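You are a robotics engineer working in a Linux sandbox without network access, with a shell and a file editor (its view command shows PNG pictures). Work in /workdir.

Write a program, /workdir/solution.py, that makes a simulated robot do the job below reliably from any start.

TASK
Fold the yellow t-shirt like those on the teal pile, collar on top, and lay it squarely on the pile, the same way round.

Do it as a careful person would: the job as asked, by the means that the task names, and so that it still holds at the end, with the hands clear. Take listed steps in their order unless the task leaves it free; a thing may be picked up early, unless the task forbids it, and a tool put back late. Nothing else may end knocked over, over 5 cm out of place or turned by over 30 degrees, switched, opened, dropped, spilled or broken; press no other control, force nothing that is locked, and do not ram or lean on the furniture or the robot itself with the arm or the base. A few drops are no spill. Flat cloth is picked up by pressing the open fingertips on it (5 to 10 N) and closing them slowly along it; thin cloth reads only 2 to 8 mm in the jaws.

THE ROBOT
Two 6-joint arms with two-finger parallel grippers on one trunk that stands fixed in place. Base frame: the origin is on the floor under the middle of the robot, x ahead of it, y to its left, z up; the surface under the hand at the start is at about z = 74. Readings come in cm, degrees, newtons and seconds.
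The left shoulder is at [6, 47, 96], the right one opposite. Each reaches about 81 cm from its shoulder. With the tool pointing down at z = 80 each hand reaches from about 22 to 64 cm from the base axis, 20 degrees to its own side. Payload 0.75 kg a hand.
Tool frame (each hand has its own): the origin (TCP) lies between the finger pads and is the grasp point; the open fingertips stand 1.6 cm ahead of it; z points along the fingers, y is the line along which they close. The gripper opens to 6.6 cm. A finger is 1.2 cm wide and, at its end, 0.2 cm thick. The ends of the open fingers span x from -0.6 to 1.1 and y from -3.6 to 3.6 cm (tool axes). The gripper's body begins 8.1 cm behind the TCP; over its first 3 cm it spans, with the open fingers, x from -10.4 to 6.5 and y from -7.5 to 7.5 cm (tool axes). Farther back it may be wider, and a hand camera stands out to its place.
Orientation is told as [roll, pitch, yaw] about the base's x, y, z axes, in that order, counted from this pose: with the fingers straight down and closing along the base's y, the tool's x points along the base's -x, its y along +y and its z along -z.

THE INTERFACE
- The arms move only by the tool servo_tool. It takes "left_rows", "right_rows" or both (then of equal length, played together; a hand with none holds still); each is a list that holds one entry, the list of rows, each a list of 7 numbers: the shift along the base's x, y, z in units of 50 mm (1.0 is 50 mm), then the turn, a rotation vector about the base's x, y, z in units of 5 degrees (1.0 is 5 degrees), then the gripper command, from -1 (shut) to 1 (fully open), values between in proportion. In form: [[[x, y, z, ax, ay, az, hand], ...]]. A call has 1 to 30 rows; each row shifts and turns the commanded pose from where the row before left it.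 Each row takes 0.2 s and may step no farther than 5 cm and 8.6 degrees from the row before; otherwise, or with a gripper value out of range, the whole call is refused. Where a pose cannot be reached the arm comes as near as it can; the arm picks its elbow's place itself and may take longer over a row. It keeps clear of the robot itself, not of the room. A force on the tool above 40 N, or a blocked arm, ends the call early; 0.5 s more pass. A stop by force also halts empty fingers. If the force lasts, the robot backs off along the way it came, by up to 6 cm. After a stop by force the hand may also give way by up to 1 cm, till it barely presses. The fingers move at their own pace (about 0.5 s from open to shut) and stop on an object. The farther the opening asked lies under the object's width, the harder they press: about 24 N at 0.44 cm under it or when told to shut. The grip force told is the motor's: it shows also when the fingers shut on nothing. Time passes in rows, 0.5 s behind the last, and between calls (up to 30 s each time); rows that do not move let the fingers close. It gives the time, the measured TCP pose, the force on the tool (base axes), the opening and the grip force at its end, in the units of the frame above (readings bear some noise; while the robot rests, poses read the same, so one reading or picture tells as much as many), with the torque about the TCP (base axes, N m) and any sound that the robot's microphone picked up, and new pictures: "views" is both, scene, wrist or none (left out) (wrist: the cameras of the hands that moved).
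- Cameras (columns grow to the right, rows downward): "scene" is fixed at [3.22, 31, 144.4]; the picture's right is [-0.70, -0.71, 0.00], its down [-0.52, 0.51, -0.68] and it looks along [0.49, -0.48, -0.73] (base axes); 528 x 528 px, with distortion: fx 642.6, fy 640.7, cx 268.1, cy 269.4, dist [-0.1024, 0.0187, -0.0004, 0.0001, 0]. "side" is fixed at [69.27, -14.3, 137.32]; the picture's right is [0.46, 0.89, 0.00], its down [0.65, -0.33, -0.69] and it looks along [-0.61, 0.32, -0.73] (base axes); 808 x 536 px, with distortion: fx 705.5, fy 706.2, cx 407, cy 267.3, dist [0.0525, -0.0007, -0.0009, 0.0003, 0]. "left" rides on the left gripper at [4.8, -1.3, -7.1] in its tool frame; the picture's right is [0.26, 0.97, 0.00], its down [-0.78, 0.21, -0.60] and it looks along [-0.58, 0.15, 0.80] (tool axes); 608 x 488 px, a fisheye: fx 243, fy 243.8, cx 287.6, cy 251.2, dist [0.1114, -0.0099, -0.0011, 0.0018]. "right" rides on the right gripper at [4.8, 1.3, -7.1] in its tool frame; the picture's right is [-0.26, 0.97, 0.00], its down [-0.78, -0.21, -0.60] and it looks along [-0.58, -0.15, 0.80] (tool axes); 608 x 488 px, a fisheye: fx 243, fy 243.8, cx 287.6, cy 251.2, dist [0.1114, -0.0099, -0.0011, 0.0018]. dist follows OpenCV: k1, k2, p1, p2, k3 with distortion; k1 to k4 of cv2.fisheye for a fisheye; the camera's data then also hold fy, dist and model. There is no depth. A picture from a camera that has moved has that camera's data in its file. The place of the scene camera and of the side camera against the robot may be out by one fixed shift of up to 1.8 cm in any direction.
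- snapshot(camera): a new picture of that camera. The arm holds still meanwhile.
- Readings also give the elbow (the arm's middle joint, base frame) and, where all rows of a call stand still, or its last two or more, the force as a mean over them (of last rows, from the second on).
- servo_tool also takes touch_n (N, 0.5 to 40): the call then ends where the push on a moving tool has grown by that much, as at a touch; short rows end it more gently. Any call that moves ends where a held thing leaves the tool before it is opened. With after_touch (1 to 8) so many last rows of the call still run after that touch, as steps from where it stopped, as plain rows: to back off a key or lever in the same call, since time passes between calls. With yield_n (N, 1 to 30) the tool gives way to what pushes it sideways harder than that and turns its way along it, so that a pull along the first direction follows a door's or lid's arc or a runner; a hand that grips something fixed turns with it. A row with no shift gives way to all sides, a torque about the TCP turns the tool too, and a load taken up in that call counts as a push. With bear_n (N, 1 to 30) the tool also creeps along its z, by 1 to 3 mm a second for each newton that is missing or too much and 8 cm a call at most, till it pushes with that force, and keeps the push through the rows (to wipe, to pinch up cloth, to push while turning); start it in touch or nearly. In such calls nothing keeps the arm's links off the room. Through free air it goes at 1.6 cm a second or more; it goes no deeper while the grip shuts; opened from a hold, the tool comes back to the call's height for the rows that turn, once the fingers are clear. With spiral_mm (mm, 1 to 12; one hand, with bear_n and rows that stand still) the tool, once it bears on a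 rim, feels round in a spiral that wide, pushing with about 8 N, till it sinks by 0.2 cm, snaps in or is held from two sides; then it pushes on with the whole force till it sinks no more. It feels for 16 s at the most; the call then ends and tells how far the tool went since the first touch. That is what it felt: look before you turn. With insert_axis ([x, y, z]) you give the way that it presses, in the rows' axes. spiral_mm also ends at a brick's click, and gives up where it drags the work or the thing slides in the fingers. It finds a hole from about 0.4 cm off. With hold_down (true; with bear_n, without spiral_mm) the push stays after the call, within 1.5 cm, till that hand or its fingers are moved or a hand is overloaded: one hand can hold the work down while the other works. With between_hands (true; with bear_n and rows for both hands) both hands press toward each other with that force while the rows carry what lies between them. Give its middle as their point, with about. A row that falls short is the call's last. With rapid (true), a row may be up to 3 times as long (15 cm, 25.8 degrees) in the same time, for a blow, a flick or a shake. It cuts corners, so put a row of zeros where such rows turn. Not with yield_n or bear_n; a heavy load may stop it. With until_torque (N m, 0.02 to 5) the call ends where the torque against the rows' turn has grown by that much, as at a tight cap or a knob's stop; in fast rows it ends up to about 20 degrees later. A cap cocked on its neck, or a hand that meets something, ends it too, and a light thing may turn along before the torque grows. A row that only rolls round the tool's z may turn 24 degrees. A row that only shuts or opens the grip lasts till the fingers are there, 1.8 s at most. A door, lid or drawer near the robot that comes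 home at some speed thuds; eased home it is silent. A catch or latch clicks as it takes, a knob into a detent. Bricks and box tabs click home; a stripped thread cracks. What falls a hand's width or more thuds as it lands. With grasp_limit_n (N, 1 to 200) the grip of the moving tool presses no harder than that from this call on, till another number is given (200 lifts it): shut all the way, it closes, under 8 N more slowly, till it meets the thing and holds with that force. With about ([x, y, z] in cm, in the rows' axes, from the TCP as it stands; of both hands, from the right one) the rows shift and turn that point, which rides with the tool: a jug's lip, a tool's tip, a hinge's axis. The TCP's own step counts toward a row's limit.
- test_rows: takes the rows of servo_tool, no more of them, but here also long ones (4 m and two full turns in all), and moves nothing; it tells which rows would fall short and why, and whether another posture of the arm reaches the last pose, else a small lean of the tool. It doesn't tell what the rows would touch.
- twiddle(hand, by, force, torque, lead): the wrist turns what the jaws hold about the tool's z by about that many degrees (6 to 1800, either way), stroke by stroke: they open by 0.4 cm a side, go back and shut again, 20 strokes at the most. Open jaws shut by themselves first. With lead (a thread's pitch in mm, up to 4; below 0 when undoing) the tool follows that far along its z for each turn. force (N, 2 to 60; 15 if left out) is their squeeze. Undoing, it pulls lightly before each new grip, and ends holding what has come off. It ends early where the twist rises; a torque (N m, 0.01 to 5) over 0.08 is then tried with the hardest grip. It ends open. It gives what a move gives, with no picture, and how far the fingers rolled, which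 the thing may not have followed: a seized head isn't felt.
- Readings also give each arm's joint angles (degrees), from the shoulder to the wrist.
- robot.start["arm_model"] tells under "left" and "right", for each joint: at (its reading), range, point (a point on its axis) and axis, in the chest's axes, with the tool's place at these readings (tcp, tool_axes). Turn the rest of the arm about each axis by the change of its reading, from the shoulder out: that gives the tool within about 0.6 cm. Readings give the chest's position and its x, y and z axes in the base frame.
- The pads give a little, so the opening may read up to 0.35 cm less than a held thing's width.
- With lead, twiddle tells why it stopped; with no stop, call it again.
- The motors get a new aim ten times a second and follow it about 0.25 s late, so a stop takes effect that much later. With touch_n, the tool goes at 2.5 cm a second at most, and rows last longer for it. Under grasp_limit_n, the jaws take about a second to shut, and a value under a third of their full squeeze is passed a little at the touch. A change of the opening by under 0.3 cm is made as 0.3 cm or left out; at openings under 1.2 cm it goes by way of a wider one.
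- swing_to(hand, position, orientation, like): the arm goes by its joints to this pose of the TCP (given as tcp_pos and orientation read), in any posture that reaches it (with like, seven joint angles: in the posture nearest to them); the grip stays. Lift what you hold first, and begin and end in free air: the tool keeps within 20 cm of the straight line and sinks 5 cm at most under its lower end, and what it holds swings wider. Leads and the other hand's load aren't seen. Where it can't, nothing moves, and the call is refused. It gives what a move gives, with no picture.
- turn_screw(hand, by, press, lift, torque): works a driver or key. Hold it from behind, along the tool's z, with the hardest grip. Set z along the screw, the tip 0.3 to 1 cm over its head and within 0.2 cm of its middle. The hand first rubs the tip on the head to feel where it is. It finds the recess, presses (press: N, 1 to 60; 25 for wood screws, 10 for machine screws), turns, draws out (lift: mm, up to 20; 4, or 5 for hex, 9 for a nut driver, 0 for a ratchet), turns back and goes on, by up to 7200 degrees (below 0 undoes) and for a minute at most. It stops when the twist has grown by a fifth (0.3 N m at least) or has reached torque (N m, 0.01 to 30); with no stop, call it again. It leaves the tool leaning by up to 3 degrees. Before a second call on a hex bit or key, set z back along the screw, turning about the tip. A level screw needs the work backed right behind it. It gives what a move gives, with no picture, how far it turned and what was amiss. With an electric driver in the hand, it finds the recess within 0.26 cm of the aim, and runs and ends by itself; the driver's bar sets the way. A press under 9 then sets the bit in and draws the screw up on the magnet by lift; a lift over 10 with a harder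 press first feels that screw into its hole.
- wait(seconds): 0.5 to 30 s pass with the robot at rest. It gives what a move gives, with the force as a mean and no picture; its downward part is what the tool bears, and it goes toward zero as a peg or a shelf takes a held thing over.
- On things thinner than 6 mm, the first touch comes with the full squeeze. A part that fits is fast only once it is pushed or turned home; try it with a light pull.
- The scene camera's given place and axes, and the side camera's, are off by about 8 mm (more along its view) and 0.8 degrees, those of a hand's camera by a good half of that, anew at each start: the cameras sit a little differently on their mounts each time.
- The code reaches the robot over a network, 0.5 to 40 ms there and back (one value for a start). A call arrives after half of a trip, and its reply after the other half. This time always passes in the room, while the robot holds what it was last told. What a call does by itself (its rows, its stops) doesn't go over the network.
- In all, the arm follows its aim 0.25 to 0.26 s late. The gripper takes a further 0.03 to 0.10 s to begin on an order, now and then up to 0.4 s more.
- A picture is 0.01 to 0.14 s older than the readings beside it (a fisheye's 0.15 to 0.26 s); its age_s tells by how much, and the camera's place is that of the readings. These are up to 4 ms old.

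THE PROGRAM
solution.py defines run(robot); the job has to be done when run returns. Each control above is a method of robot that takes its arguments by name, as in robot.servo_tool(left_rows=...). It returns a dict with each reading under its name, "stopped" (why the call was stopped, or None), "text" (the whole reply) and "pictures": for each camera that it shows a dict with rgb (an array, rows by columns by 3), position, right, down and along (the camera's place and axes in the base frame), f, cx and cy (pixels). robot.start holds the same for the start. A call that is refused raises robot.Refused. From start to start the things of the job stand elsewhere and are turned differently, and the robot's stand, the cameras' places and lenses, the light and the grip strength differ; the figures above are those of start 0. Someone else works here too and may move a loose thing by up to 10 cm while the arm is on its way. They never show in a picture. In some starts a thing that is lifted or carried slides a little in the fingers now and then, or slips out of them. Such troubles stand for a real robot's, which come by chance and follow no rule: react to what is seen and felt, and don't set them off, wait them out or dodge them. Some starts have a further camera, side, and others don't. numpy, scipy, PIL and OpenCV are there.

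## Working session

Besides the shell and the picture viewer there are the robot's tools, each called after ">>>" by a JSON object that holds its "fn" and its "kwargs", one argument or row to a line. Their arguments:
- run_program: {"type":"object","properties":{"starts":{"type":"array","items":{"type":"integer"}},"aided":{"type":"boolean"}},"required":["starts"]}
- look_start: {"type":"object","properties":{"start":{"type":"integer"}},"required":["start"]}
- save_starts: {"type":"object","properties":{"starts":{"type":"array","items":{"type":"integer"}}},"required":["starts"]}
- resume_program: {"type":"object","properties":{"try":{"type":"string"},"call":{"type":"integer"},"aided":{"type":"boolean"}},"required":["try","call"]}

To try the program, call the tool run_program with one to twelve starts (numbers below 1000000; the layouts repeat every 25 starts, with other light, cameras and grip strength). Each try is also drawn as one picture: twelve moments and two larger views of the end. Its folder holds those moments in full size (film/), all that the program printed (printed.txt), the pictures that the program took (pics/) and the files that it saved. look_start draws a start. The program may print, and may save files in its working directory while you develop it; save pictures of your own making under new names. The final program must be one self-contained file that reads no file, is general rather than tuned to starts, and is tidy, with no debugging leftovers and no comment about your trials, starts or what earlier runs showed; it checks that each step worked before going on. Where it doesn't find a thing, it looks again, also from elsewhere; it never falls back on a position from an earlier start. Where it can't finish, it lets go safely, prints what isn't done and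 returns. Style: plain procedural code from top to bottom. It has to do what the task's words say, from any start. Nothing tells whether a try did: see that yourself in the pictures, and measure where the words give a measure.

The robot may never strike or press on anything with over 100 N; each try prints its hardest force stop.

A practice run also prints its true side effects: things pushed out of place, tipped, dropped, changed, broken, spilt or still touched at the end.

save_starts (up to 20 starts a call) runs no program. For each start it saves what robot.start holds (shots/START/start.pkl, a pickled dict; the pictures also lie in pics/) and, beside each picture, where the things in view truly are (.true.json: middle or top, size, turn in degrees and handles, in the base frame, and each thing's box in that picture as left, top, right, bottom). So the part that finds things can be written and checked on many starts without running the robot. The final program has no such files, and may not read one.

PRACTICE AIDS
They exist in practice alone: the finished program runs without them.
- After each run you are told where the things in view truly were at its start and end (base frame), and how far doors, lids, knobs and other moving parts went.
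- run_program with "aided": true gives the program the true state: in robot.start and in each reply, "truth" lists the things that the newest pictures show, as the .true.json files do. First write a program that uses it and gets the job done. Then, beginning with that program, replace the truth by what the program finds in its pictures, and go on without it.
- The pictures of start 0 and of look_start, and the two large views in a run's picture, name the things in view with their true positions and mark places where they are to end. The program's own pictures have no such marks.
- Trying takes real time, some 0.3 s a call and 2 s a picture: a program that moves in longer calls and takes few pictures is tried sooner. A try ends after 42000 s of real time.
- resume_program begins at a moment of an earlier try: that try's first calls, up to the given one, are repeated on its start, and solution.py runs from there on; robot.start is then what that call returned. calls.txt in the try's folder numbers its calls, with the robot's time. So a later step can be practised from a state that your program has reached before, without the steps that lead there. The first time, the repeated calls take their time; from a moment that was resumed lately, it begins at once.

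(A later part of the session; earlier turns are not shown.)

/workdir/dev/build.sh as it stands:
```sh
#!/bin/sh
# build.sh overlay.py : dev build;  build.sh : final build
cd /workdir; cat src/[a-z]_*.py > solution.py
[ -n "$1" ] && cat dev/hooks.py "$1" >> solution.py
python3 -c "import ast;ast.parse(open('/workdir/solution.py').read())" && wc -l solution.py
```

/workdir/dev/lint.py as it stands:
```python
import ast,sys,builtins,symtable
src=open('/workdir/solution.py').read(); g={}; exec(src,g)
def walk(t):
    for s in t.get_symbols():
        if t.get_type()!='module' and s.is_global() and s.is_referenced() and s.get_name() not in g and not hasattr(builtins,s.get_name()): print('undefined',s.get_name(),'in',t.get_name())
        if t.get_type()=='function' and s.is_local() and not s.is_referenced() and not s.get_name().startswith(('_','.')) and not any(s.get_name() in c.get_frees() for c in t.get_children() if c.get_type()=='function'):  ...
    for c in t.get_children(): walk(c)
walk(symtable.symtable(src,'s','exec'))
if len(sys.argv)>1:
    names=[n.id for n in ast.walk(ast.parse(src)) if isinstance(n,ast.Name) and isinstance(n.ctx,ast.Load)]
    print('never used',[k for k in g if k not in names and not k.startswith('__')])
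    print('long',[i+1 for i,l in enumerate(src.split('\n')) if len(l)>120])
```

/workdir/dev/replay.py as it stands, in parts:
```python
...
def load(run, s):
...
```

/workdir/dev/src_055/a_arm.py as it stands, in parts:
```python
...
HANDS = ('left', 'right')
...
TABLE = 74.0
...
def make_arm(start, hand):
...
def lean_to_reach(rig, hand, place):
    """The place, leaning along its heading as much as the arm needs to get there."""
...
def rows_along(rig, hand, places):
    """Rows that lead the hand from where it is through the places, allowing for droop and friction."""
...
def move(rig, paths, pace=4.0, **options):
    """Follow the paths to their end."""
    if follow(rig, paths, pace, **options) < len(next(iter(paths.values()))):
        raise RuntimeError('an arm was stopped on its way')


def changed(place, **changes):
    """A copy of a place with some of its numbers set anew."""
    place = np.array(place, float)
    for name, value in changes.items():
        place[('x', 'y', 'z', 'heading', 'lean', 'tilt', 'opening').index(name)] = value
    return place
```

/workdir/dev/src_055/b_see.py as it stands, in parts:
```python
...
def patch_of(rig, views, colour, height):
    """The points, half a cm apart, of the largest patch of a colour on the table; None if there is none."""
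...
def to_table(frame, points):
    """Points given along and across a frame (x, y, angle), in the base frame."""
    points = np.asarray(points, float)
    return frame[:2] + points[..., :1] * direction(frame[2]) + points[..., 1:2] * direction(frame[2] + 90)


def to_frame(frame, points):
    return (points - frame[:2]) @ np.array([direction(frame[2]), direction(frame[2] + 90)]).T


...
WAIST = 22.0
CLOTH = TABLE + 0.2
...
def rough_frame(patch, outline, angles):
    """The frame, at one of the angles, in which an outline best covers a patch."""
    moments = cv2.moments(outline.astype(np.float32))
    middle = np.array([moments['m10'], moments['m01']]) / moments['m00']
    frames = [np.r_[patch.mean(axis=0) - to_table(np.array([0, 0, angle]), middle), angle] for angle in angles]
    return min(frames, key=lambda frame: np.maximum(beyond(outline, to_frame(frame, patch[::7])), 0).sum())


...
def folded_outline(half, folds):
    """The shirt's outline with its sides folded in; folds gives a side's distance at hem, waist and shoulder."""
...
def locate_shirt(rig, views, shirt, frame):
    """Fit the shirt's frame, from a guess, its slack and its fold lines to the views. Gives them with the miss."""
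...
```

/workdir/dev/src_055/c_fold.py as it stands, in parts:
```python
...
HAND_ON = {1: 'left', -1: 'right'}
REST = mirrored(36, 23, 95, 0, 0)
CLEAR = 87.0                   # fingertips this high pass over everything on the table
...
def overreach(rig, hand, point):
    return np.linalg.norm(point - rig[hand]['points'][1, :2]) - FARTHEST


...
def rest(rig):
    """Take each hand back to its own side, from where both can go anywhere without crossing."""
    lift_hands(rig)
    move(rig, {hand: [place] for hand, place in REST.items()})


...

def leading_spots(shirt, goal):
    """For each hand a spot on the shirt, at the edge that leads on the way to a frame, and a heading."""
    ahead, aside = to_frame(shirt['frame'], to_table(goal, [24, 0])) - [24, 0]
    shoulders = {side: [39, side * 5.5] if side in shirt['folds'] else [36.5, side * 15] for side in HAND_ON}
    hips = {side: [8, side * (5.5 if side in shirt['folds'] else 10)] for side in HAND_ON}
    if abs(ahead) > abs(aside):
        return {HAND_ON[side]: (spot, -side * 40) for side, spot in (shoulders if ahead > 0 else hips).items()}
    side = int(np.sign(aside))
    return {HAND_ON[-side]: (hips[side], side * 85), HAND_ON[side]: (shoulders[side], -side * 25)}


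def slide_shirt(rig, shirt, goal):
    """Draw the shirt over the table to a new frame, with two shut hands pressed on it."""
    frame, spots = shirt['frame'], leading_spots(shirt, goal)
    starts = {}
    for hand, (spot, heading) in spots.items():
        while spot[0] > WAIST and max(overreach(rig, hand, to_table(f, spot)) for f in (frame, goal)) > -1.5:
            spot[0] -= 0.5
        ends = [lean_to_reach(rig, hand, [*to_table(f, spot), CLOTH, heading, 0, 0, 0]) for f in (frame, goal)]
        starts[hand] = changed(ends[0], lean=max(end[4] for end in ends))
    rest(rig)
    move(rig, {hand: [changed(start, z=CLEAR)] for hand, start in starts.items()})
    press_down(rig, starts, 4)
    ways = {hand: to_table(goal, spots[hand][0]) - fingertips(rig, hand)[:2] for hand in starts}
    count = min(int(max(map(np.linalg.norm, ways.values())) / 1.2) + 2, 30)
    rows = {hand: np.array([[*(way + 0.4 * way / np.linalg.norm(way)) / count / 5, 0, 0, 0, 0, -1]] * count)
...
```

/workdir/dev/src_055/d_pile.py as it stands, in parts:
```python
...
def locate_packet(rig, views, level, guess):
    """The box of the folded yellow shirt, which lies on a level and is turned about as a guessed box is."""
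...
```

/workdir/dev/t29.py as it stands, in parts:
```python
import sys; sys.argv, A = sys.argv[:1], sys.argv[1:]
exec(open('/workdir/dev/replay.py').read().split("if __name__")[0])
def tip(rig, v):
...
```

```bash
cd /workdir && cat dev/replay.py; cat dev/show.py; cat dev/rep.sh; ls runs/055_start601; cat runs/057_start601/printed.txt | head -40
```

```text
"""replay.py RUN starts...: calibrated top views of a clean run (needs save_starts for those starts)."""
import sys, os, glob, json, pickle
from PIL import Image
exec(''.join(open(f).read() for f in sorted(glob.glob('/workdir/src/*.py'))))
H = open('/workdir/dev/hooks.py').read(); exec(H[H.index('def top_view'):H.index('import json')])
np.set_printoptions(precision=1, suppress=True, linewidth=200)
def load(run, s):
    d = f'/workdir/runs/{run}_start{s}'; start = pickle.load(open(f'/workdir/shots/{s}/start.pkl', 'rb'))
    rig = {'now': start, **{h: make_arm(start, h) for h in HANDS}}; mount = {}; views = []; J = {h: read_joints(start, h) for h in HANDS}
    for h in HANDS:
        p = start['pictures'][h]; tcp, tool = read_pose(start, h)
        mount[h] = (np.array(p['position']) - tcp) @ tool, np.array([p['right'], p['down'], p['along']]) @ tool
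    for f in sorted(glob.glob(d + '/pics/*.json')):
        n, h = os.path.basename(f)[:-5].split('_')
        if int(n) == 0 or h not in HANDS: continue
        p = json.load(open(f)); p['rgb'] = np.array(Image.open(f[:-4] + 'png').convert('RGB'))
        T = Rotation.from_matrix(np.array([p['right'], p['down'], p['along']]).T @ mount[h][1]).as_matrix(); P = np.array(p['position']) - T @ mount[h][0]
        j = read_joints(start, h)
        for _ in range(80):
            tcp, tool, axes, motion = chain(rig[h], j); miss = np.r_[P - tcp, 20 * np.radians(turn_between(tool, T))]
            if np.abs(miss).max() < 0.002: break
            S = np.r_[motion.T, 20 * axes.T]; st = np.degrees(np.linalg.solve(S.T @ S + 0.5 * np.eye(6), S.T @ miss)); j = j + st * min(1, 10 / np.abs(st).max())
        r = {h + '_tcp_pos': P, h + '_orientation': Rotation.from_matrix(T @ DOWN).as_euler('xyz', degrees=True), h + '_joint angles': np.insert(j, 2, 0)}
        v = make_view(rig, h, p, r); v['n'] = int(n); v['tip'] = P + TIP * T[:, 2]; views.append(v)
    c = d + '/calib.pkl'
    if not os.path.exists(c):
        sv = views[:12]; out = calibrate(rig, sv, rough_frame(patch_of(rig, sv, 'yellow', CLOTH), shirt_outline(HALF_SHIRT), range(-180, 180, 5)))
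        pickle.dump((out, {h: rig[h]['flaws'] for h in HANDS}), open(c, 'wb'))
    out, fl = pickle.load(open(c, 'rb'))
    for h in HANDS: rig[h]['flaws'] = fl[h]
    groups, i, V = [], 0, views[12:]
    while i < len(V):
        hs = ''.join(v['hand'][0] if v['tip'][2] > 93.5 else '.' for v in V[i:i + 4])
        k = 4 if hs == 'lrlr' else 3 if hs[:3] == 'rrr' else 1
        groups.append(V[i:i + k]); i += k
    return d, rig, out, views, groups
def upright(rig, g, frame, z, name, w=28, l=28, polys=()):
    c = np.round(frame[:2]); R = max(w, l) * .72
    im = top_view(rig, g, '/tmp/tv%d' % os.getpid(), z=z, xr=(c[0] - R, c[0] + R), yr=(c[1] - R, c[1] + R), s=14, polys=polys)
    cen = np.array([R - (frame[1] - c[1]), R - (frame[0] - c[0])]) * 14; M = cv2.getRotationMatrix2D(tuple(cen), -frame[2], 1); M[:, 2] += np.array([w, l]) * 7 - cen
    cv2.imwrite(name, cv2.warpAffine(im, M, (w * 14, l * 14), flags=cv2.INTER_CUBIC))
if __name__ == '__main__':
    for s in sys.argv[2:]:
        d, rig, out, views, groups = load(sys.argv[1], s); pile = None; k = {}; line = []; guess = 180
        def name(t):
            k[t] = k.get(t, 0) + 1; return f'{d}/v_{t}{k[t]}.png'
        for g in groups:
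            if len(g) == 1: line.append(f"{g[0]['n']}{g[0]['hand'][0]}"); continue
            if len(g) == 4:
                patch = patch_of(rig, g, 'yellow', CLOTH); area = len(patch) / 4
                if area > 600:
                    t = 'flat' if area > 1450 else 'half' if area > 1000 else 'strip'; line.append(t)
                    upright(rig, g, np.array([45, patch[:, 1].mean(), 0]), CLOTH + .3, name(t), 28 if t == 'strip' else 56, 56)
                else:
                    p = locate_packet(rig, g, TABLE, {'frame': [0, 0, guess], 'size': np.array([22, 19.])}); guess = 50
                    upright(rig, g, p['frame'], TABLE + 1, name('packet')); line.append(f"packet{p['frame']}{p['size']}")
            else:
                patch = patch_of(rig, g, 'teal', PILE_EDGE)
                if patch is not None and len(patch) > 1300:
                    m, size, a = cv2.minAreaRect(patch.astype(np.float32)); a = (a + 90 * (size[0] < size[1]) + 90) % 180 - 90
                    pile = fit_box(*edge_points(rig, g, 'teal', PILE_EDGE), collar_shape, [*m, a], sorted(size, reverse=True)); line.append(f"pile{pile['frame'].round()}"); ang = pile['frame'][2]
                else:
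                    p = locate_packet(rig, g, PILE_TOP, {'frame': [0, 0, ang], 'size': np.array([22, 19.])}); first = 'load' not in k
                    if first: ang = pickle.load(open('/workdir/dev/layouts.pkl', 'rb'))[int(s) % 25][1][2]
                    upright(rig, g, pile['frame'] if first else p['frame'], PILE_TOP + 1, name('load'), 32, 32, [to_table(pile['frame'], rectangle([22.9, 18.9]))] if first else [])
                    line.append(f"load{p['frame'].round()}" + (f"{p['size']} rel{to_frame(pile['frame'], p['frame'][:2])}" if first else ''))
        print(s, round(out[2], 1), re.sub(r' +', ' ', ' '.join(line)).replace('. ', ' ').replace('.]', ']').replace('[ ', '['))
"""show.py RUN names(comma; glob, last match) starts... -> /tmp/m.png"""
import sys, cv2, glob, numpy as np
r, names, S = sys.argv[1], sys.argv[2].split(','), sys.argv[3:]; w = min(1800 // len(S), 440); rows = []
for n in names:
    ims = [cv2.imread(f[-1]) if f else None for f in (sorted(glob.glob(f'/workdir/runs/{r}_start{s}/v_{n}.png')) for s in S)]
    sh = next(i for i in ims if i is not None).shape; h = int(w * sh[0] / sh[1]); out = []
    for s, im in zip(S, ims):
        im = np.zeros((h, w, 3), np.uint8) if im is None else cv2.resize(im, (w, h), interpolation=cv2.INTER_AREA); cv2.putText(im, s, (3, h - 6), 0, .6, (0, 0, 255), 2); out.append(im)
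    rows.append(np.hstack(out))
cv2.imwrite('/tmp/m.png', np.vstack(rows))
#!/bin/bash
# rep.sh run starts... : short log + montages /tmp/strips.png /tmp/packets.png
cd /workdir; r=$1; shift
for s in "$@"; do echo "== $s $(grep -E '^HELD' runs/${r}_start$s/log.txt | sed -E "s/, \[[^]]*\]\)//g; s/HELD |'|\(|eft|ight|: //g" | tr '\n' ' ')"; grep -E "TROUBLE Not|PACKET (packet1|end1)|stopped in|out of reach|leant" runs/${r}_start$s/log.txt | sed -E "s/array|np.float64|'|[{}()]//g; s/(miss: [0-9]\.[0-9]{2})[0-9]*/\1/; s/ +/ /g" | cut -c1-150 | uniq | head -9; done
python3 - "$r" "$@" <<'PY'
import sys, cv2, numpy as np, glob
r=sys.argv[1]; S=sys.argv[2:]; n=len(S); w=min(1600//n,330)
def row(name,h):
    out=[]
    for s in S:
        f=sorted(glob.glob(f'runs/{r}_start{s}/{name}'))
        im=cv2.imread(f[0 if 'top2' in name else -1]) if f else None
        im=np.zeros((h,w,3),np.uint8) if im is None else cv2.resize(im[24:630,24:432] if 'top2' in name else im[18:-18,18:-18],(w,h),interpolation=cv2.INTER_AREA)
        cv2.putText(im,s,(3,h-6),0,.6,(0,0,255),2); out.append(im)
    return np.hstack(out)
cv2.imwrite('/tmp/rep.png',np.vstack([row('top2_*.png',int(w*606/408)),row('packet*.png',w),row('end*.png',w)]))
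PY
calib.pkl
calls.txt
film
film.png
pics
printed.txt
solution.py
v_flat1.png
v_flat2.png
v_flat3.png
v_half1.png
time: 96.9
left_tcp_pos: [31.78, 0.67, 87.76]
left_orientation: [-1.9, -12.1, -86.1]
left_ft_force: [-3.2, 5.6, -0.6]
left_wrist_torque: [-0.06, -0.06, 0.0]
left_opening: 0.0
left_grip_force: 25.5
left_joint angles: [58.2, 33.4, 0.0, 77.1, 8.4, 60.0, -31.7]
left_elbow: [17.3, 28.8, 117.81]
right_tcp_pos: [56.47, 0.84, 87.39]
right_orientation: [3.7, -44.5, 19.4]
right_ft_force: [-5.5, -7.2, 0.9]
right_wrist_torque: [-0.07, 0.13, -0.09]
right_opening: 0.0
right_grip_force: 25.2
right_joint angles: [48.1, 52.7, 0.0, 52.3, -28.2, 36.2, 44.2]
right_elbow: [24.42, -26.6, 109.39]
right hand out of reach, approached as far as the arm can: row 12 (row 12: the arm would meet the other arm; short by 1.5 cm and 2.0 degrees)
left joints allow a turn about the tool's z of: [140.0, 0.0]
right joints allow a turn about the tool's z of: [130.0, -220.0]
chest position: [0.02, 0.02, 96.01]
chest axes: [[1.0, 0.0, 0.0], [0.0, 1.0, 0.0], [0.0, 0.0, 1.0]]
[ 32.17   0.73  86.57 -86.3   12.2   -1.8    6.6 ] [-0.35  0.05 -0.43  0.75 -0.28 -0.04 -0.09 -1.32  0.14 -1.41 -0.91  1.99  0.    1.25 -1.25]
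[57.91  0.67 86.72 19.4  44.6   3.7   6.6 ] [ 0.36 -0.98  0.12 -0.03 -0.02 -0.08 -0.58  0.08 -0.52  0.34  0.54 -3.28 -0.44  0.35  0.7 ]
```

```bash
cd /workdir && cat > dev/e29.py <<'E'
def run(robot):
    rig = {'robot': robot, 'now': robot.start, **{hand: make_arm(robot.start, hand) for hand in HANDS}}
    rest(rig); first = True
    cases = [({-1: 0}, [x, y, a], [23.5, -4.3, 0]) for x, y, a in ((24, 3, 0), (24, 5.5, 0), (24, 7.2, 0), (24, 9, 0), (24, 11, 0), (25.5, 8, -5), (22.5, 8, 5))]
    cases += [({1: 0}, [x, y, a], [23.5, 4.3, 0]) for x, y, a in ((23.5, -5, 0), (23.5, -7.5, 0), (24, -10, 0))]
    cases += [({}, [20, 12, -4], [21, 7, 0]), ({}, [22.3, 14, -7], [24.3, 4.3, -3]), ({}, [20, -12, 0], [22, -5, 0]), ({}, [29, 12, 0], [26, 4.3, 0])]
    for folds, frame, goal in cases:
        frame, goal = np.array(frame, float), np.array(goal, float); out = []
        for least in (0, 25, 35):
            spots = leading_spots({'frame': frame, 'folds': folds}, goal); rows = {}
            for hand, (spot, heading) in spots.items():
                while spot[0] > WAIST and max(overreach(rig, hand, to_table(f, spot)) for f in (frame, goal)) > -1.5: spot[0] -= 0.5
                ends = [lean_to_reach(rig, hand, [*to_table(f, spot), CLOTH, heading, least * (abs(heading) > 80), 0, 0]) for f in (frame, goal)]
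                lean = max(e[4] for e in ends); a, b = (changed(e, lean=lean) for e in ends)
                way = np.r_[np.linspace(rig[hand]['place'], changed(a, z=CLEAR), 11)[1:], np.linspace(changed(a, z=CLEAR), a, 5)[1:], np.linspace(a, b, 5)[1:], np.linspace(b, changed(b, z=CLEAR), 5)[1:], np.linspace(changed(b, z=CLEAR), REST[hand], 7)[1:]]
                rows[hand + '_rows'] = [rows_along(rig, hand, way).tolist()]
            r = robot.test_rows(**rows)
            if first: print(r['text']); first = False
            out.append(' / '.join(l for l in r['text'].split('\n'))[:150])
        print(folds, frame, goal); [print('    ', o) for o in out]
E
dev/build.sh dev/e29.py
```

```text
1438 solution.py
```

>>> {"fn": "run_program", "kwargs": {
  "starts": [1]
}}

```text
start 1: the program ran to its end; ended at 5 s after 43 calls; force stops 0; side effects: none; picture: runs/058_start1/film.png
truly, at the start (base frame, cm): yellow t-shirt middle [42.6, 10.3, 74.2], its own corners (two of the hem, then the upper outer ends) [[18.4, -4.8, 74.2], [20.6, 28.4, 74.2], [55.7, 34.7, 74.3], [52.4, -15.7, 74.3]], the middle of its top edge [62.8, 8.9, 74.2], 100% lying open; folded teal t-shirt middle [49.2, -30.9, 77.1], turned -86.0 degrees; folded teal t-shirt middle [50.6, -31.5, 75.0], turned -89.0 degrees
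truly, at the end (base frame, cm): yellow t-shirt middle [42.6, 10.3, 74.2], its own corners (two of the hem, then the upper outer ends) [[18.4, -4.8, 74.2], [20.6, 28.4, 74.2], [55.7, 34.7, 74.3], [52.4, -15.7, 74.3]], the middle of its top edge [62.8, 8.9, 74.2], 100% lying open; folded teal t-shirt middle [49.2, -30.9, 77.1], turned -86.0 degrees; folded teal t-shirt middle [50.6, -31.5, 75.0], turned -89.0 degrees
every row is in reach
{-1: 0} [24.  3.  0.] [23.5 -4.3  0. ]
     every row is in reach
     every row is in reach
     every row is in reach
{-1: 0} [24.   5.5  0. ] [23.5 -4.3  0. ]
     every row is in reach
     every row is in reach
     every row is in reach
{-1: 0} [24.   7.2  0. ] [23.5 -4.3  0. ]
     every row is in reach
     every row is in reach
     every row is in reach
{-1: 0} [24.  9.  0.] [23.5 -4.3  0. ]
     every row is in reach
     every row is in reach
     every row is in reach
{-1: 0} [24. 11.  0.] [23.5 -4.3  0. ]
     every row is in reach
     every row is in reach
     every row is in reach
{-1: 0} [25.5  8.  -5. ] [23.5 -4.3  0. ]
     every row is in reach
     every row is in reach
     every row is in reach
{-1: 0} [22.5  8.   5. ] [23.5 -4.3  0. ]
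     left hand would fall short: row 10, 15 (row 10: the arm would meet the other arm; short by 1.8 cm and 7.0 degrees; another posture of the arm reaches 
     every row is in reach
     every row is in reach
{1: 0} [23.5 -5.   0. ] [23.5  4.3  0. ]
     every row is in reach
     every row is in reach
     every row is in reach
{1: 0} [23.5 -7.5  0. ] [23.5  4.3  0. ]
     every row is in reach
     every row is in reach
     every row is in reach
{1: 0} [ 24. -10.   0.] [23.5  4.3  0. ]
     every row is in reach
     every row is in reach
     every row is in reach
{} [20. 12. -4.] [21.  7.  0.]
     every row is in reach
     every row is in reach
     every row is in reach
{} [22.3 14.  -7. ] [24.3  4.3 -3. ]
     every row is in reach
     every row is in reach
     every row is in reach
{} [ 20. -12.   0.] [22. -5.  0.]
     every row is in reach
     every row is in reach
     every row is in reach
{} [29. 12.  0.] [26.   4.3  0. ]
     every row is in reach
     every row is in reach
     every row is in reach
```

```bash
cd /workdir && cat > dev/e29.py <<'E'
def run(robot):
    rig = {'robot': robot, 'now': robot.start, **{hand: make_arm(robot.start, hand) for hand in HANDS}}
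    rest(rig)
    cases = [({-1: 0}, [x, y, a], [23.5, -4.3, 0]) for x, y, a in ((24, 3, 0), (24, 5.5, 2), (24, 7.2, 0), (22.5, 8, 5))]
    cases += [({-1: 0}, [24, 6.2, 1], [24, 3, 0])]
    cases += [({1: 0}, [x, y, a], [23.5, 4.3, 0]) for x, y, a in ((23.5, -7.5, 0), (24, -10, -3))]
    cases += [({}, [20, 12, -4], [21, 7, 0]), ({}, [20.5, 13, 7], [23.5, 4.3, 3])]
    for folds, frame, goal in cases:
        frame, goal = np.array(frame, float), np.array(goal, float); out = []
        for least in (0, 25, 35):
          for extra in (-2, 0, 1, 2, 4, 6, 8, 10):
            spots = leading_spots({'frame': frame, 'folds': folds}, goal); rows = {}
            for hand, (spot, heading) in spots.items():
                while spot[0] > WAIST and max(overreach(rig, hand, to_table(f, spot)) for f in (frame, goal)) > -1.5: spot[0] -= 0.5
                if abs(heading) > 80: spot[0] += extra
                ends = [lean_to_reach(rig, hand, [*to_table(f, spot), CLOTH, heading, least * (abs(heading) > 80), 0, 0]) for f in (frame, goal)]
                lean = max(e[4] for e in ends); a, b = (changed(e, lean=lean) for e in ends)
                way = np.r_[np.linspace(rig[hand]['place'], changed(a, z=CLEAR), 11)[1:], np.linspace(changed(a, z=CLEAR), a, 5)[1:], np.linspace(a, b, 5)[1:], np.linspace(b, changed(b, z=CLEAR), 5)[1:], np.linspace(changed(b, z=CLEAR), REST[hand], 7)[1:]]
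                rows[hand + '_rows'] = [rows_along(rig, hand, way).tolist()]
            r = robot.test_rows(**rows)
            if 'other arm' in r['text']: break
          out.append(f"{least}: extra {extra} {r['text'][:70]}")
        print(folds, frame, goal); [print('    ', o) for o in out]
E
dev/build.sh dev/e29.py
```

```text
1441 solution.py
```

>>> {"fn": "run_program", "kwargs": {
  "starts": [1],
  "aided": true
}}

```text
start 1: the program ran to its end; ended at 17 s after 194 calls; force stops 0; side effects: none; picture: runs/059_start1/film.png
truly, at the start (base frame, cm): yellow t-shirt middle [42.6, 10.3, 74.2], its own corners (two of the hem, then the upper outer ends) [[18.4, -4.8, 74.2], [20.6, 28.4, 74.2], [55.7, 34.7, 74.3], [52.4, -15.7, 74.3]], the middle of its top edge [62.8, 8.9, 74.2], 100% lying open; folded teal t-shirt middle [49.2, -30.9, 77.1], turned -86.0 degrees; folded teal t-shirt middle [50.6, -31.5, 75.0], turned -89.0 degrees
truly, at the end (base frame, cm): yellow t-shirt middle [42.6, 10.3, 74.2], its own corners (two of the hem, then the upper outer ends) [[18.4, -4.8, 74.2], [20.6, 28.4, 74.2], [55.7, 34.7, 74.3], [52.4, -15.7, 74.3]], the middle of its top edge [62.8, 8.9, 74.2], 100% lying open; folded teal t-shirt middle [49.2, -30.9, 77.1], turned -86.0 degrees; folded teal t-shirt middle [50.6, -31.5, 75.0], turned -89.0 degrees
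{-1: 0} [24.  3.  0.] [23.5 -4.3  0. ]
     0: extra 10 every row is in reach
     25: extra 10 every row is in reach
     35: extra 10 every row is in reach
{-1: 0} [24.   5.5  2. ] [23.5 -4.3  0. ]
     0: extra 10 every row is in reach
     25: extra 10 every row is in reach
     35: extra 10 every row is in reach
{-1: 0} [24.   7.2  0. ] [23.5 -4.3  0. ]
     0: extra 10 every row is in reach
     25: extra 10 every row is in reach
     35: extra 10 every row is in reach
{-1: 0} [22.5  8.   5. ] [23.5 -4.3  0. ]
     0: extra 0 left hand would fall short: row 10 (row 10: the arm would meet the oth
     25: extra 6 left hand would fall short: row 10, 14, 15, 16 (row 10: the arm would 
     35: extra 10 left hand would fall short: row 17 (row 17: the arm would meet the oth
{-1: 0} [24.   6.2  1. ] [24.  3.  0.]
     0: extra 1 left hand would fall short: row 10, 22 (row 10: the arm would meet the
     25: extra 10 left hand would fall short: row 10, 11, 12, 13 (row 10: the arm would 
     35: extra 10 every row is in reach
{1: 0} [23.5 -7.5  0. ] [23.5  4.3  0. ]
     0: extra 10 every row is in reach
     25: extra 10 every row is in reach
     35: extra 10 every row is in reach
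{1: 0} [ 24. -10.  -3.] [23.5  4.3  0. ]
     0: extra -2 left hand would fall short: row 10 (row 10: the arm would meet the oth
     25: extra 4 left hand would fall short: row 10 (row 10: the arm would meet the oth
     35: extra 10 right hand would fall short: row 15, 16, 17 (row 15: the arm would mee
{} [20. 12. -4.] [21.  7.  0.]
     0: extra 10 every row is in reach
     25: extra 10 every row is in reach
     35: extra 10 every row is in reach
{} [20.5 13.   7. ] [23.5  4.3  3. ]
     0: extra 10 every row is in reach
     25: extra 10 every row is in reach
     35: extra 10 every row is in reach
```

```bash
cd /workdir && cat > /tmp/t601.py <<'E'
import sys; sys.argv=['x']
exec(open('/workdir/dev/replay.py').read().split("if __name__")[0])
d, rig, out, views, groups = load('055', 601)
shirt={'frame':out[0],'flat':out[1],'half':out[1],'folds':{}}
print(out[0])
for g in groups:
    if len(g)==4:
        patch = patch_of(rig, g, 'yellow', CLOTH); area=len(patch)/4
        shirt['folds']={} if area>1450 else {-1:np.full(3,9.2)}
        f=locate_shirt(rig,g,shirt,rough_frame(patch,folded_outline(shirt['half'],shirt['folds']),np.arange(-20,21,5))); print(g[0]['n'],f['frame'],f['folds'],f['miss'])
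E
OMP_NUM_THREADS=1 python3 /tmp/t601.py
```

```text
[19.5 12.1 -4. ]
33 [19.6 12.2 -4.1] {} 0.6448082729927993
50 [20.8  6.2  2. ] {} 0.8067942566707615
66 [23.6  6.6  2.1] {} 1.0071927257579618
90 [23.8  5.3  3.7] {-1: array([9.3, 9.2, 9. ])} 0.9053063367237293
```

View /workdir/runs/055_start601/v_half1.png

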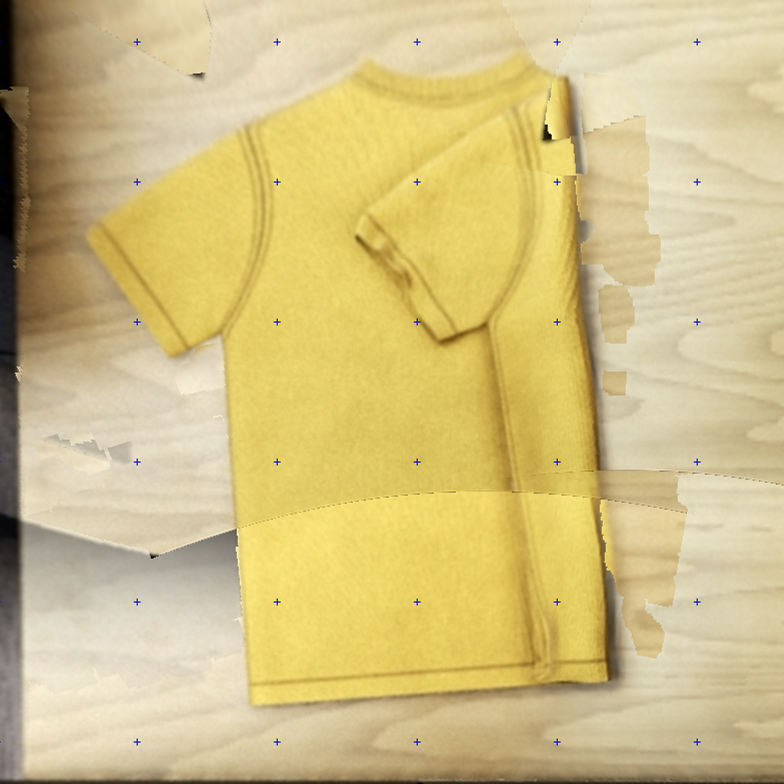

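```bash
cd /workdir && python3 - <<'E'
p='src/c_fold.py'; s=open(p).read()
old=s[s.index('def leading_spots'):s.index('    rest(rig)\n    move(rig, {hand: [changed(start, z=CLEAR)]')]
new='''def leading_spots(shirt, goal):
    """For each hand a spot on the shirt, at the edge that leads on the way to a frame, a heading and a least lean.

    On a folded side the hand at the hip leans, which keeps it clear of the other forearm.
    """
    ahead, aside = to_frame(shirt['frame'], to_table(goal, [24, 0])) - [24, 0]
    shoulders = {side: [39, side * 5.5] if side in shirt['folds'] else [36.5, side * 15] for side in HAND_ON}
    hips = {side: [8, side * (5.5 if side in shirt['folds'] else 10)] for side in HAND_ON}
    if abs(ahead) > abs(aside):
        return {HAND_ON[side]: (spot, -side * 40, 0) for side, spot in (shoulders if ahead > 0 else hips).items()}
    side = int(np.sign(aside))
    return {HAND_ON[-side]: (hips[side], side * 85, 28 * (side in shirt['folds'])),
            HAND_ON[side]: (shoulders[side], -side * 25, 0)}


def slide_shirt(rig, shirt, goal):
    """Draw the shirt over the table to a new frame, with two shut hands pressed on it."""
    frame, spots = shirt['frame'], leading_spots(shirt, goal)
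    starts = {}
    for hand, (spot, heading, lean) in spots.items():
        while spot[0] > WAIST and max(overreach(rig, hand, to_table(f, spot)) for f in (frame, goal)) > -1.5:
            spot[0] -= 0.5
        ends = [lean_to_reach(rig, hand, [*to_table(f, spot), CLOTH, heading, lean, 0, 0]) for f in (frame, goal)]
        starts[hand] = changed(ends[0], lean=max(end[4] for end in ends))
'''
open(p,'w').write(s.replace(old,new))
E
python3 dev/show.py 055 'strip*,packet1,load1' 610 615 614 617 612 624
```

```text
(no output)
```

View /tmp/m.png

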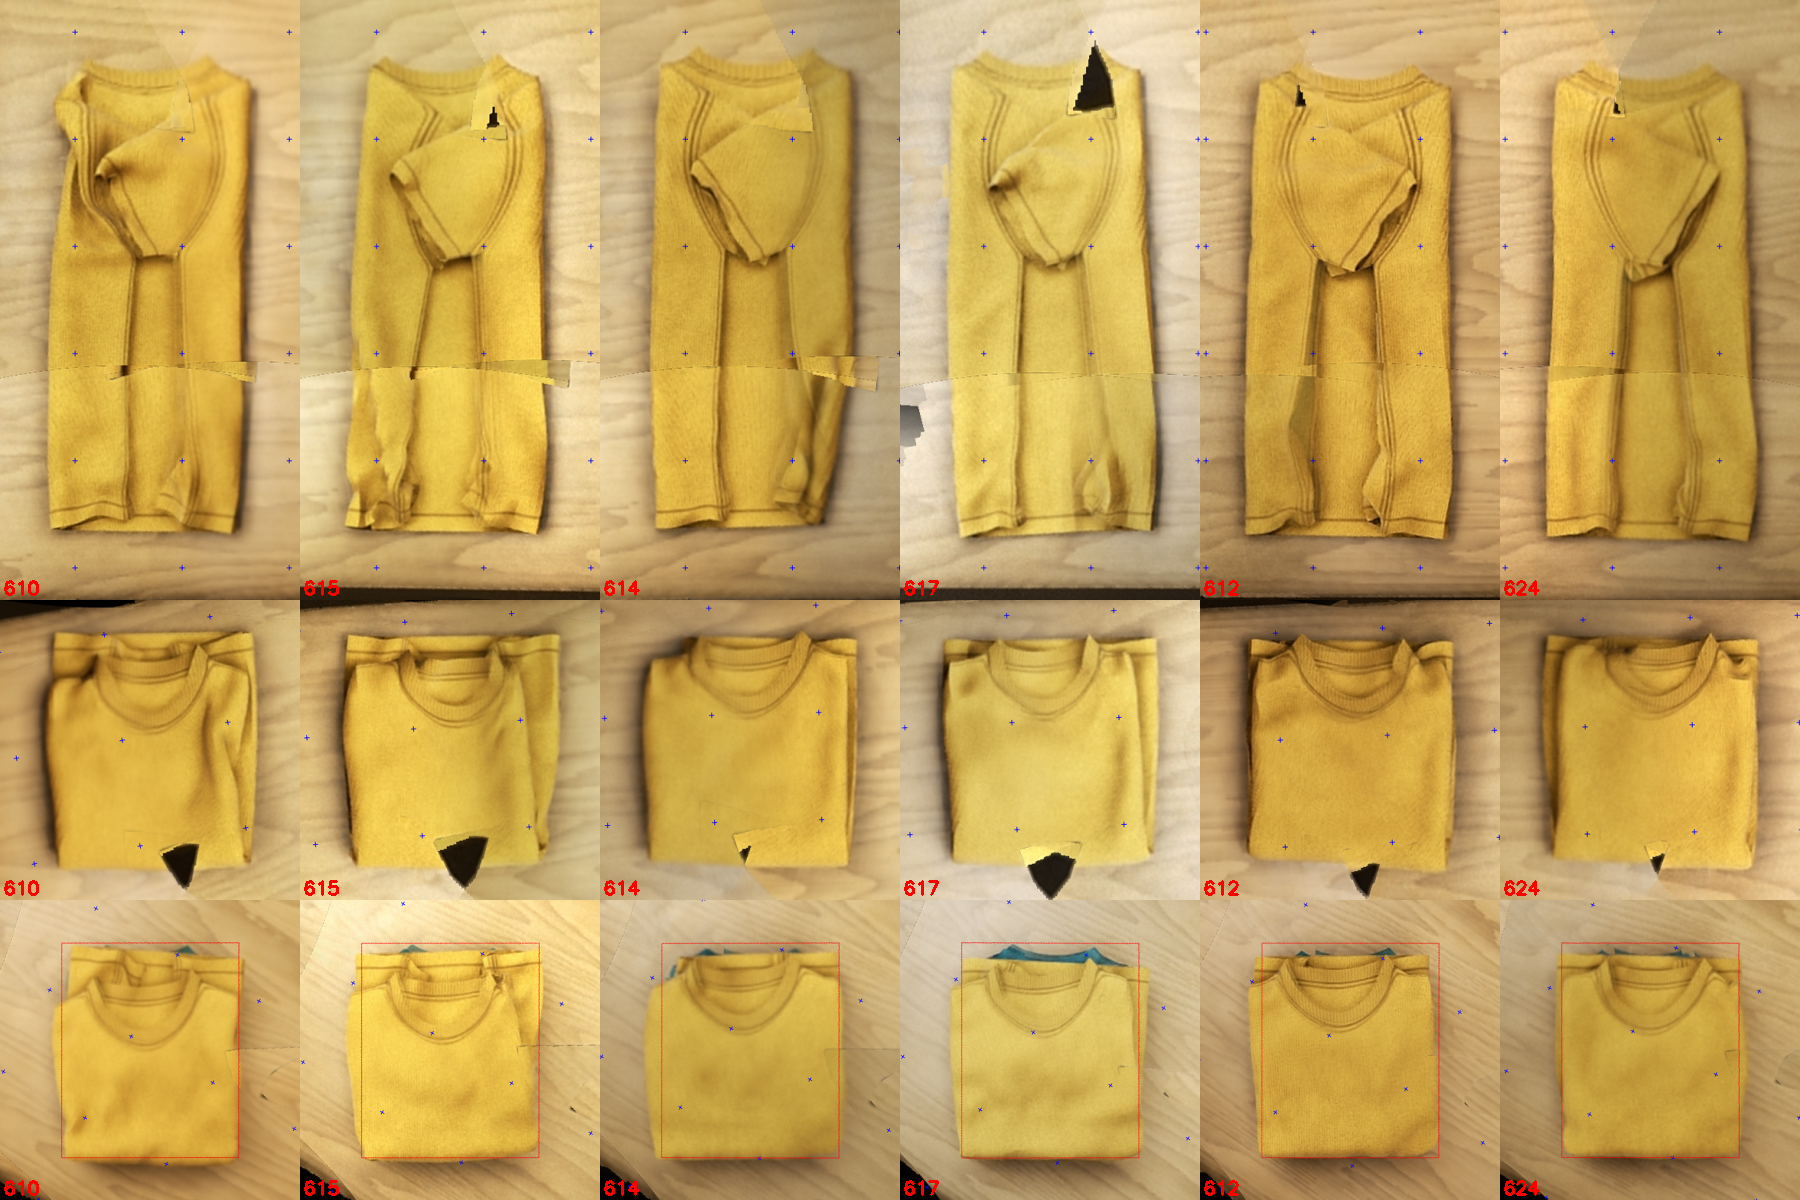

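```bash
cd /workdir && cat > dev/t40.py <<'E'
import sys; A=sys.argv[1:]; sys.argv=['x']
exec(open('/workdir/dev/replay.py').read().split("if __name__")[0])
for s in A[1:]:
    d, rig, out, views, groups = load(A[0], s)
    shirt={'frame':out[0],'flat':out[1],'half':out[1],'folds':{1:np.full(3,9.15),-1:np.full(3,9.15)}}; f=p=None; P=[]
    for g in groups:
        if len(g)==4:
            patch = patch_of(rig, g, 'yellow', CLOTH); area=len(patch)/4
            if 600<area<1000: f=locate_shirt(rig,g,shirt,rough_frame(patch,folded_outline(shirt['half'],shirt['folds']),np.arange(-20,21,5)))
            if area<600: P.append(locate_packet(rig, g, TABLE, {'frame': [0, 0, 50 if P else 180], 'size': np.array([22, 19.])}))
    if not P: continue
    L,R=f['folds'][1],f['folds'][-1]; mid=(L-R)/2
    print(s,'L' if out[0][1]<.5 else 'R',f['frame'],L,R,'sh-hem %.1f'%(mid[2]-mid[0]),P[0]['size'],P[-1]['size'],re.findall(r'-?[\d.]+\d',open(d+'/printed.txt').read()),flush=True)
E
(OMP_NUM_THREADS=1 python3 dev/t40.py 055 612 615 624 610 619 606 617 620 623 614 621 > /tmp/a.txt 2>&1 &  OMP_NUM_THREADS=1 python3 dev/t40.py 047 501 509 514 515 519 500 502 503 505 507 511 513 > /tmp/b.txt 2>&1; wait); cat /tmp/a.txt /tmp/b.txt
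```

```text
612 R [22.9 -3.3 -0.8] [9.8 9.9 8.8] [10.4  9.3  9.1] sh-hem 0.1 [20.5 19.4] [20.8 19.5] ['21.2', '19.5', '1.1']
615 L [23.4  3.8 -0.4] [8.8 8.8 7.5] [9.8 9.4 9. ] sh-hem -0.3 [21.5 19.8] [21.5 19.6] ['22.1', '19.7', '1.1']
624 R [22.8 -3.3 -0.4] [9.7 9.1 9. ] [10.4  9.4  8.7] sh-hem 0.5 [21.  19.8] [20.8 19.7] ['21.4', '19.9', '1.4']
610 L [23.5  3.4 -1. ] [9.3 9.4 7.7] [9.6 9.2 9. ] sh-hem -0.5 [21.8 19.5] [21.9 18.8] ['22.6', '18.8', '1.1']
619 R [22.9 -2.4 -0.1] [8.8 9.3 8.8] [ 8.4 10.   8.8] sh-hem -0.2 [21.4 19.1] [21.7 19.4] ['22.0', '20.1', '1.1']
606 R [22.7 -3.6  0.2] [9.6 8.9 8.2] [9.4 9.3 8.5] sh-hem -0.3 [21.3 18.9] [21.6 18.7] ['22.1', '18.6', '0.8']
617 L [23.2  3.1  1.7] [10.1  9.5  8.4] [9.9 9.4 9.1] sh-hem -0.4 [20.7 19.8] [21.1 19.9] ['21.3', '20.4', '1.9']
620 R [23.  -3.1  0.3] [9.6 8.8 7.6] [9.2 8.9 8.5] sh-hem -0.7 [21.5 18. ] [21.7 17.9] ['22.2', '18.1', '0.2']
623 R [23.6 -2.6 -1. ] [9.  9.3 8.9] [9.6 9.5 8.8] sh-hem 0.4 [20.5 19.3] [20.8 19.5] ['21.2', '20.4', '1.5']
614 L [23.8  4.  -0.2] [9.4 9.5 8.7] [8.3 9.7 9.2] sh-hem -0.8 [21.1 19.8] [21.1 19.8] ['21.7', '20.8', '2.1']
621 R [23.1 -3.  -0.3] [9.2 8.9 8.5] [8.6 9.7 8.7] sh-hem -0.3 [20.4 19.9] [20.4 19. ] ['21.4', '19.9', '1.3']
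501 R [23.  -3.  -1.1] [9.3 8.8 8.3] [10.1  9.2  8.5] sh-hem 0.3 [21.  19.2] [21.  19.7] ['21.6', '19.5', '1.8']
509 R [22.5 -3.4  1.1] [9.4 8.8 8.1] [8.9 9.1 8.6] sh-hem -0.5 [21.  19.9] [21.3 18.7] ['21.6', '18.8', '1.5']
514 L [23.3  4.  -0.3] [7.9 8.5 8. ] [7.1 9.4 8.9] sh-hem -0.8 [20.9 18.7] [21.3 18.5] ['22.3', '19.5', '1.1']
515 L [23.2  3.7 -0.5] [8.4 9.8 8.5] [9.3 9.6 9.2] sh-hem 0.1 [20.7 20.3] [20.9 19.4] ['21.4', '19.5', '3.5', '2.5']
519 R [23.  -3.   0.2] [9.6 9.1 8.8] [9.  9.5 9. ] sh-hem -0.4 [21.5 20.3] [21.6 18.9] ['22.5', '19.6', '0.7']
500 R [22.7 -3.1  0.4] [9.3 8.7 8.4] [8.9 9.7 8.8] sh-hem -0.4 [21. 19.] [21.1 18.6] ['21.6', '19.1', '1.1']
502 R [23.  -3.5 -0.2] [9.9 9.3 7.3] [9.6 8.8 8.5] sh-hem -0.8 [21.  18.8] [21.1 18.8] ['21.1', '18.6', '1.2']
503 R [23.4 -3.  -1.2] [9.  8.7 7.5] [8.2 8.6 8.2] sh-hem -0.7 [21.  19.8] [20.5 18.2] ['21.6', '18.7', '1.4']
505 R [22.6 -4.2  3.1] [9.9 8.9 7.5] [8.5 9.1 8.8] sh-hem -1.3 [21.3 19.9] [21.5 18.8] ['21.6', '19.2', '1.3']
507 R [23.5 -3.5 -0.6] [9.9 9.3 8.5] [9.3 9.3 9.2] sh-hem -0.7 [21.3 20. ] [21.3 18.8] ['22.1', '19.6', '1.5']
511 R [23.  -2.9 -0.8] [9.8 9.5 9.2] [10.4  9.1  9.1] sh-hem 0.4 [20.8 20. ] [21.4 19.7] ['21.7', '19.7', '1.0']
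513 R [22.6 -4.1  0.3] [9.7 9.2 8.1] [9.9 9.3 8.8] sh-hem -0.2 [21.  20.2] [21.3 19.6] ['21.4', '20.2', '1.7']
```

```bash
cd /workdir && dev/build.sh && python3 dev/lint.py x | grep -v "^unused"; rm -rf dev/src_060; cp -r src dev/src_060; md5sum solution.py; awk 'length>120' solution.py
```

```text
1292 solution.py
never used ['ARMPIT', 'run']
long []
396aeab8df04f7e21f0b20becb4bea33  solution.py
```

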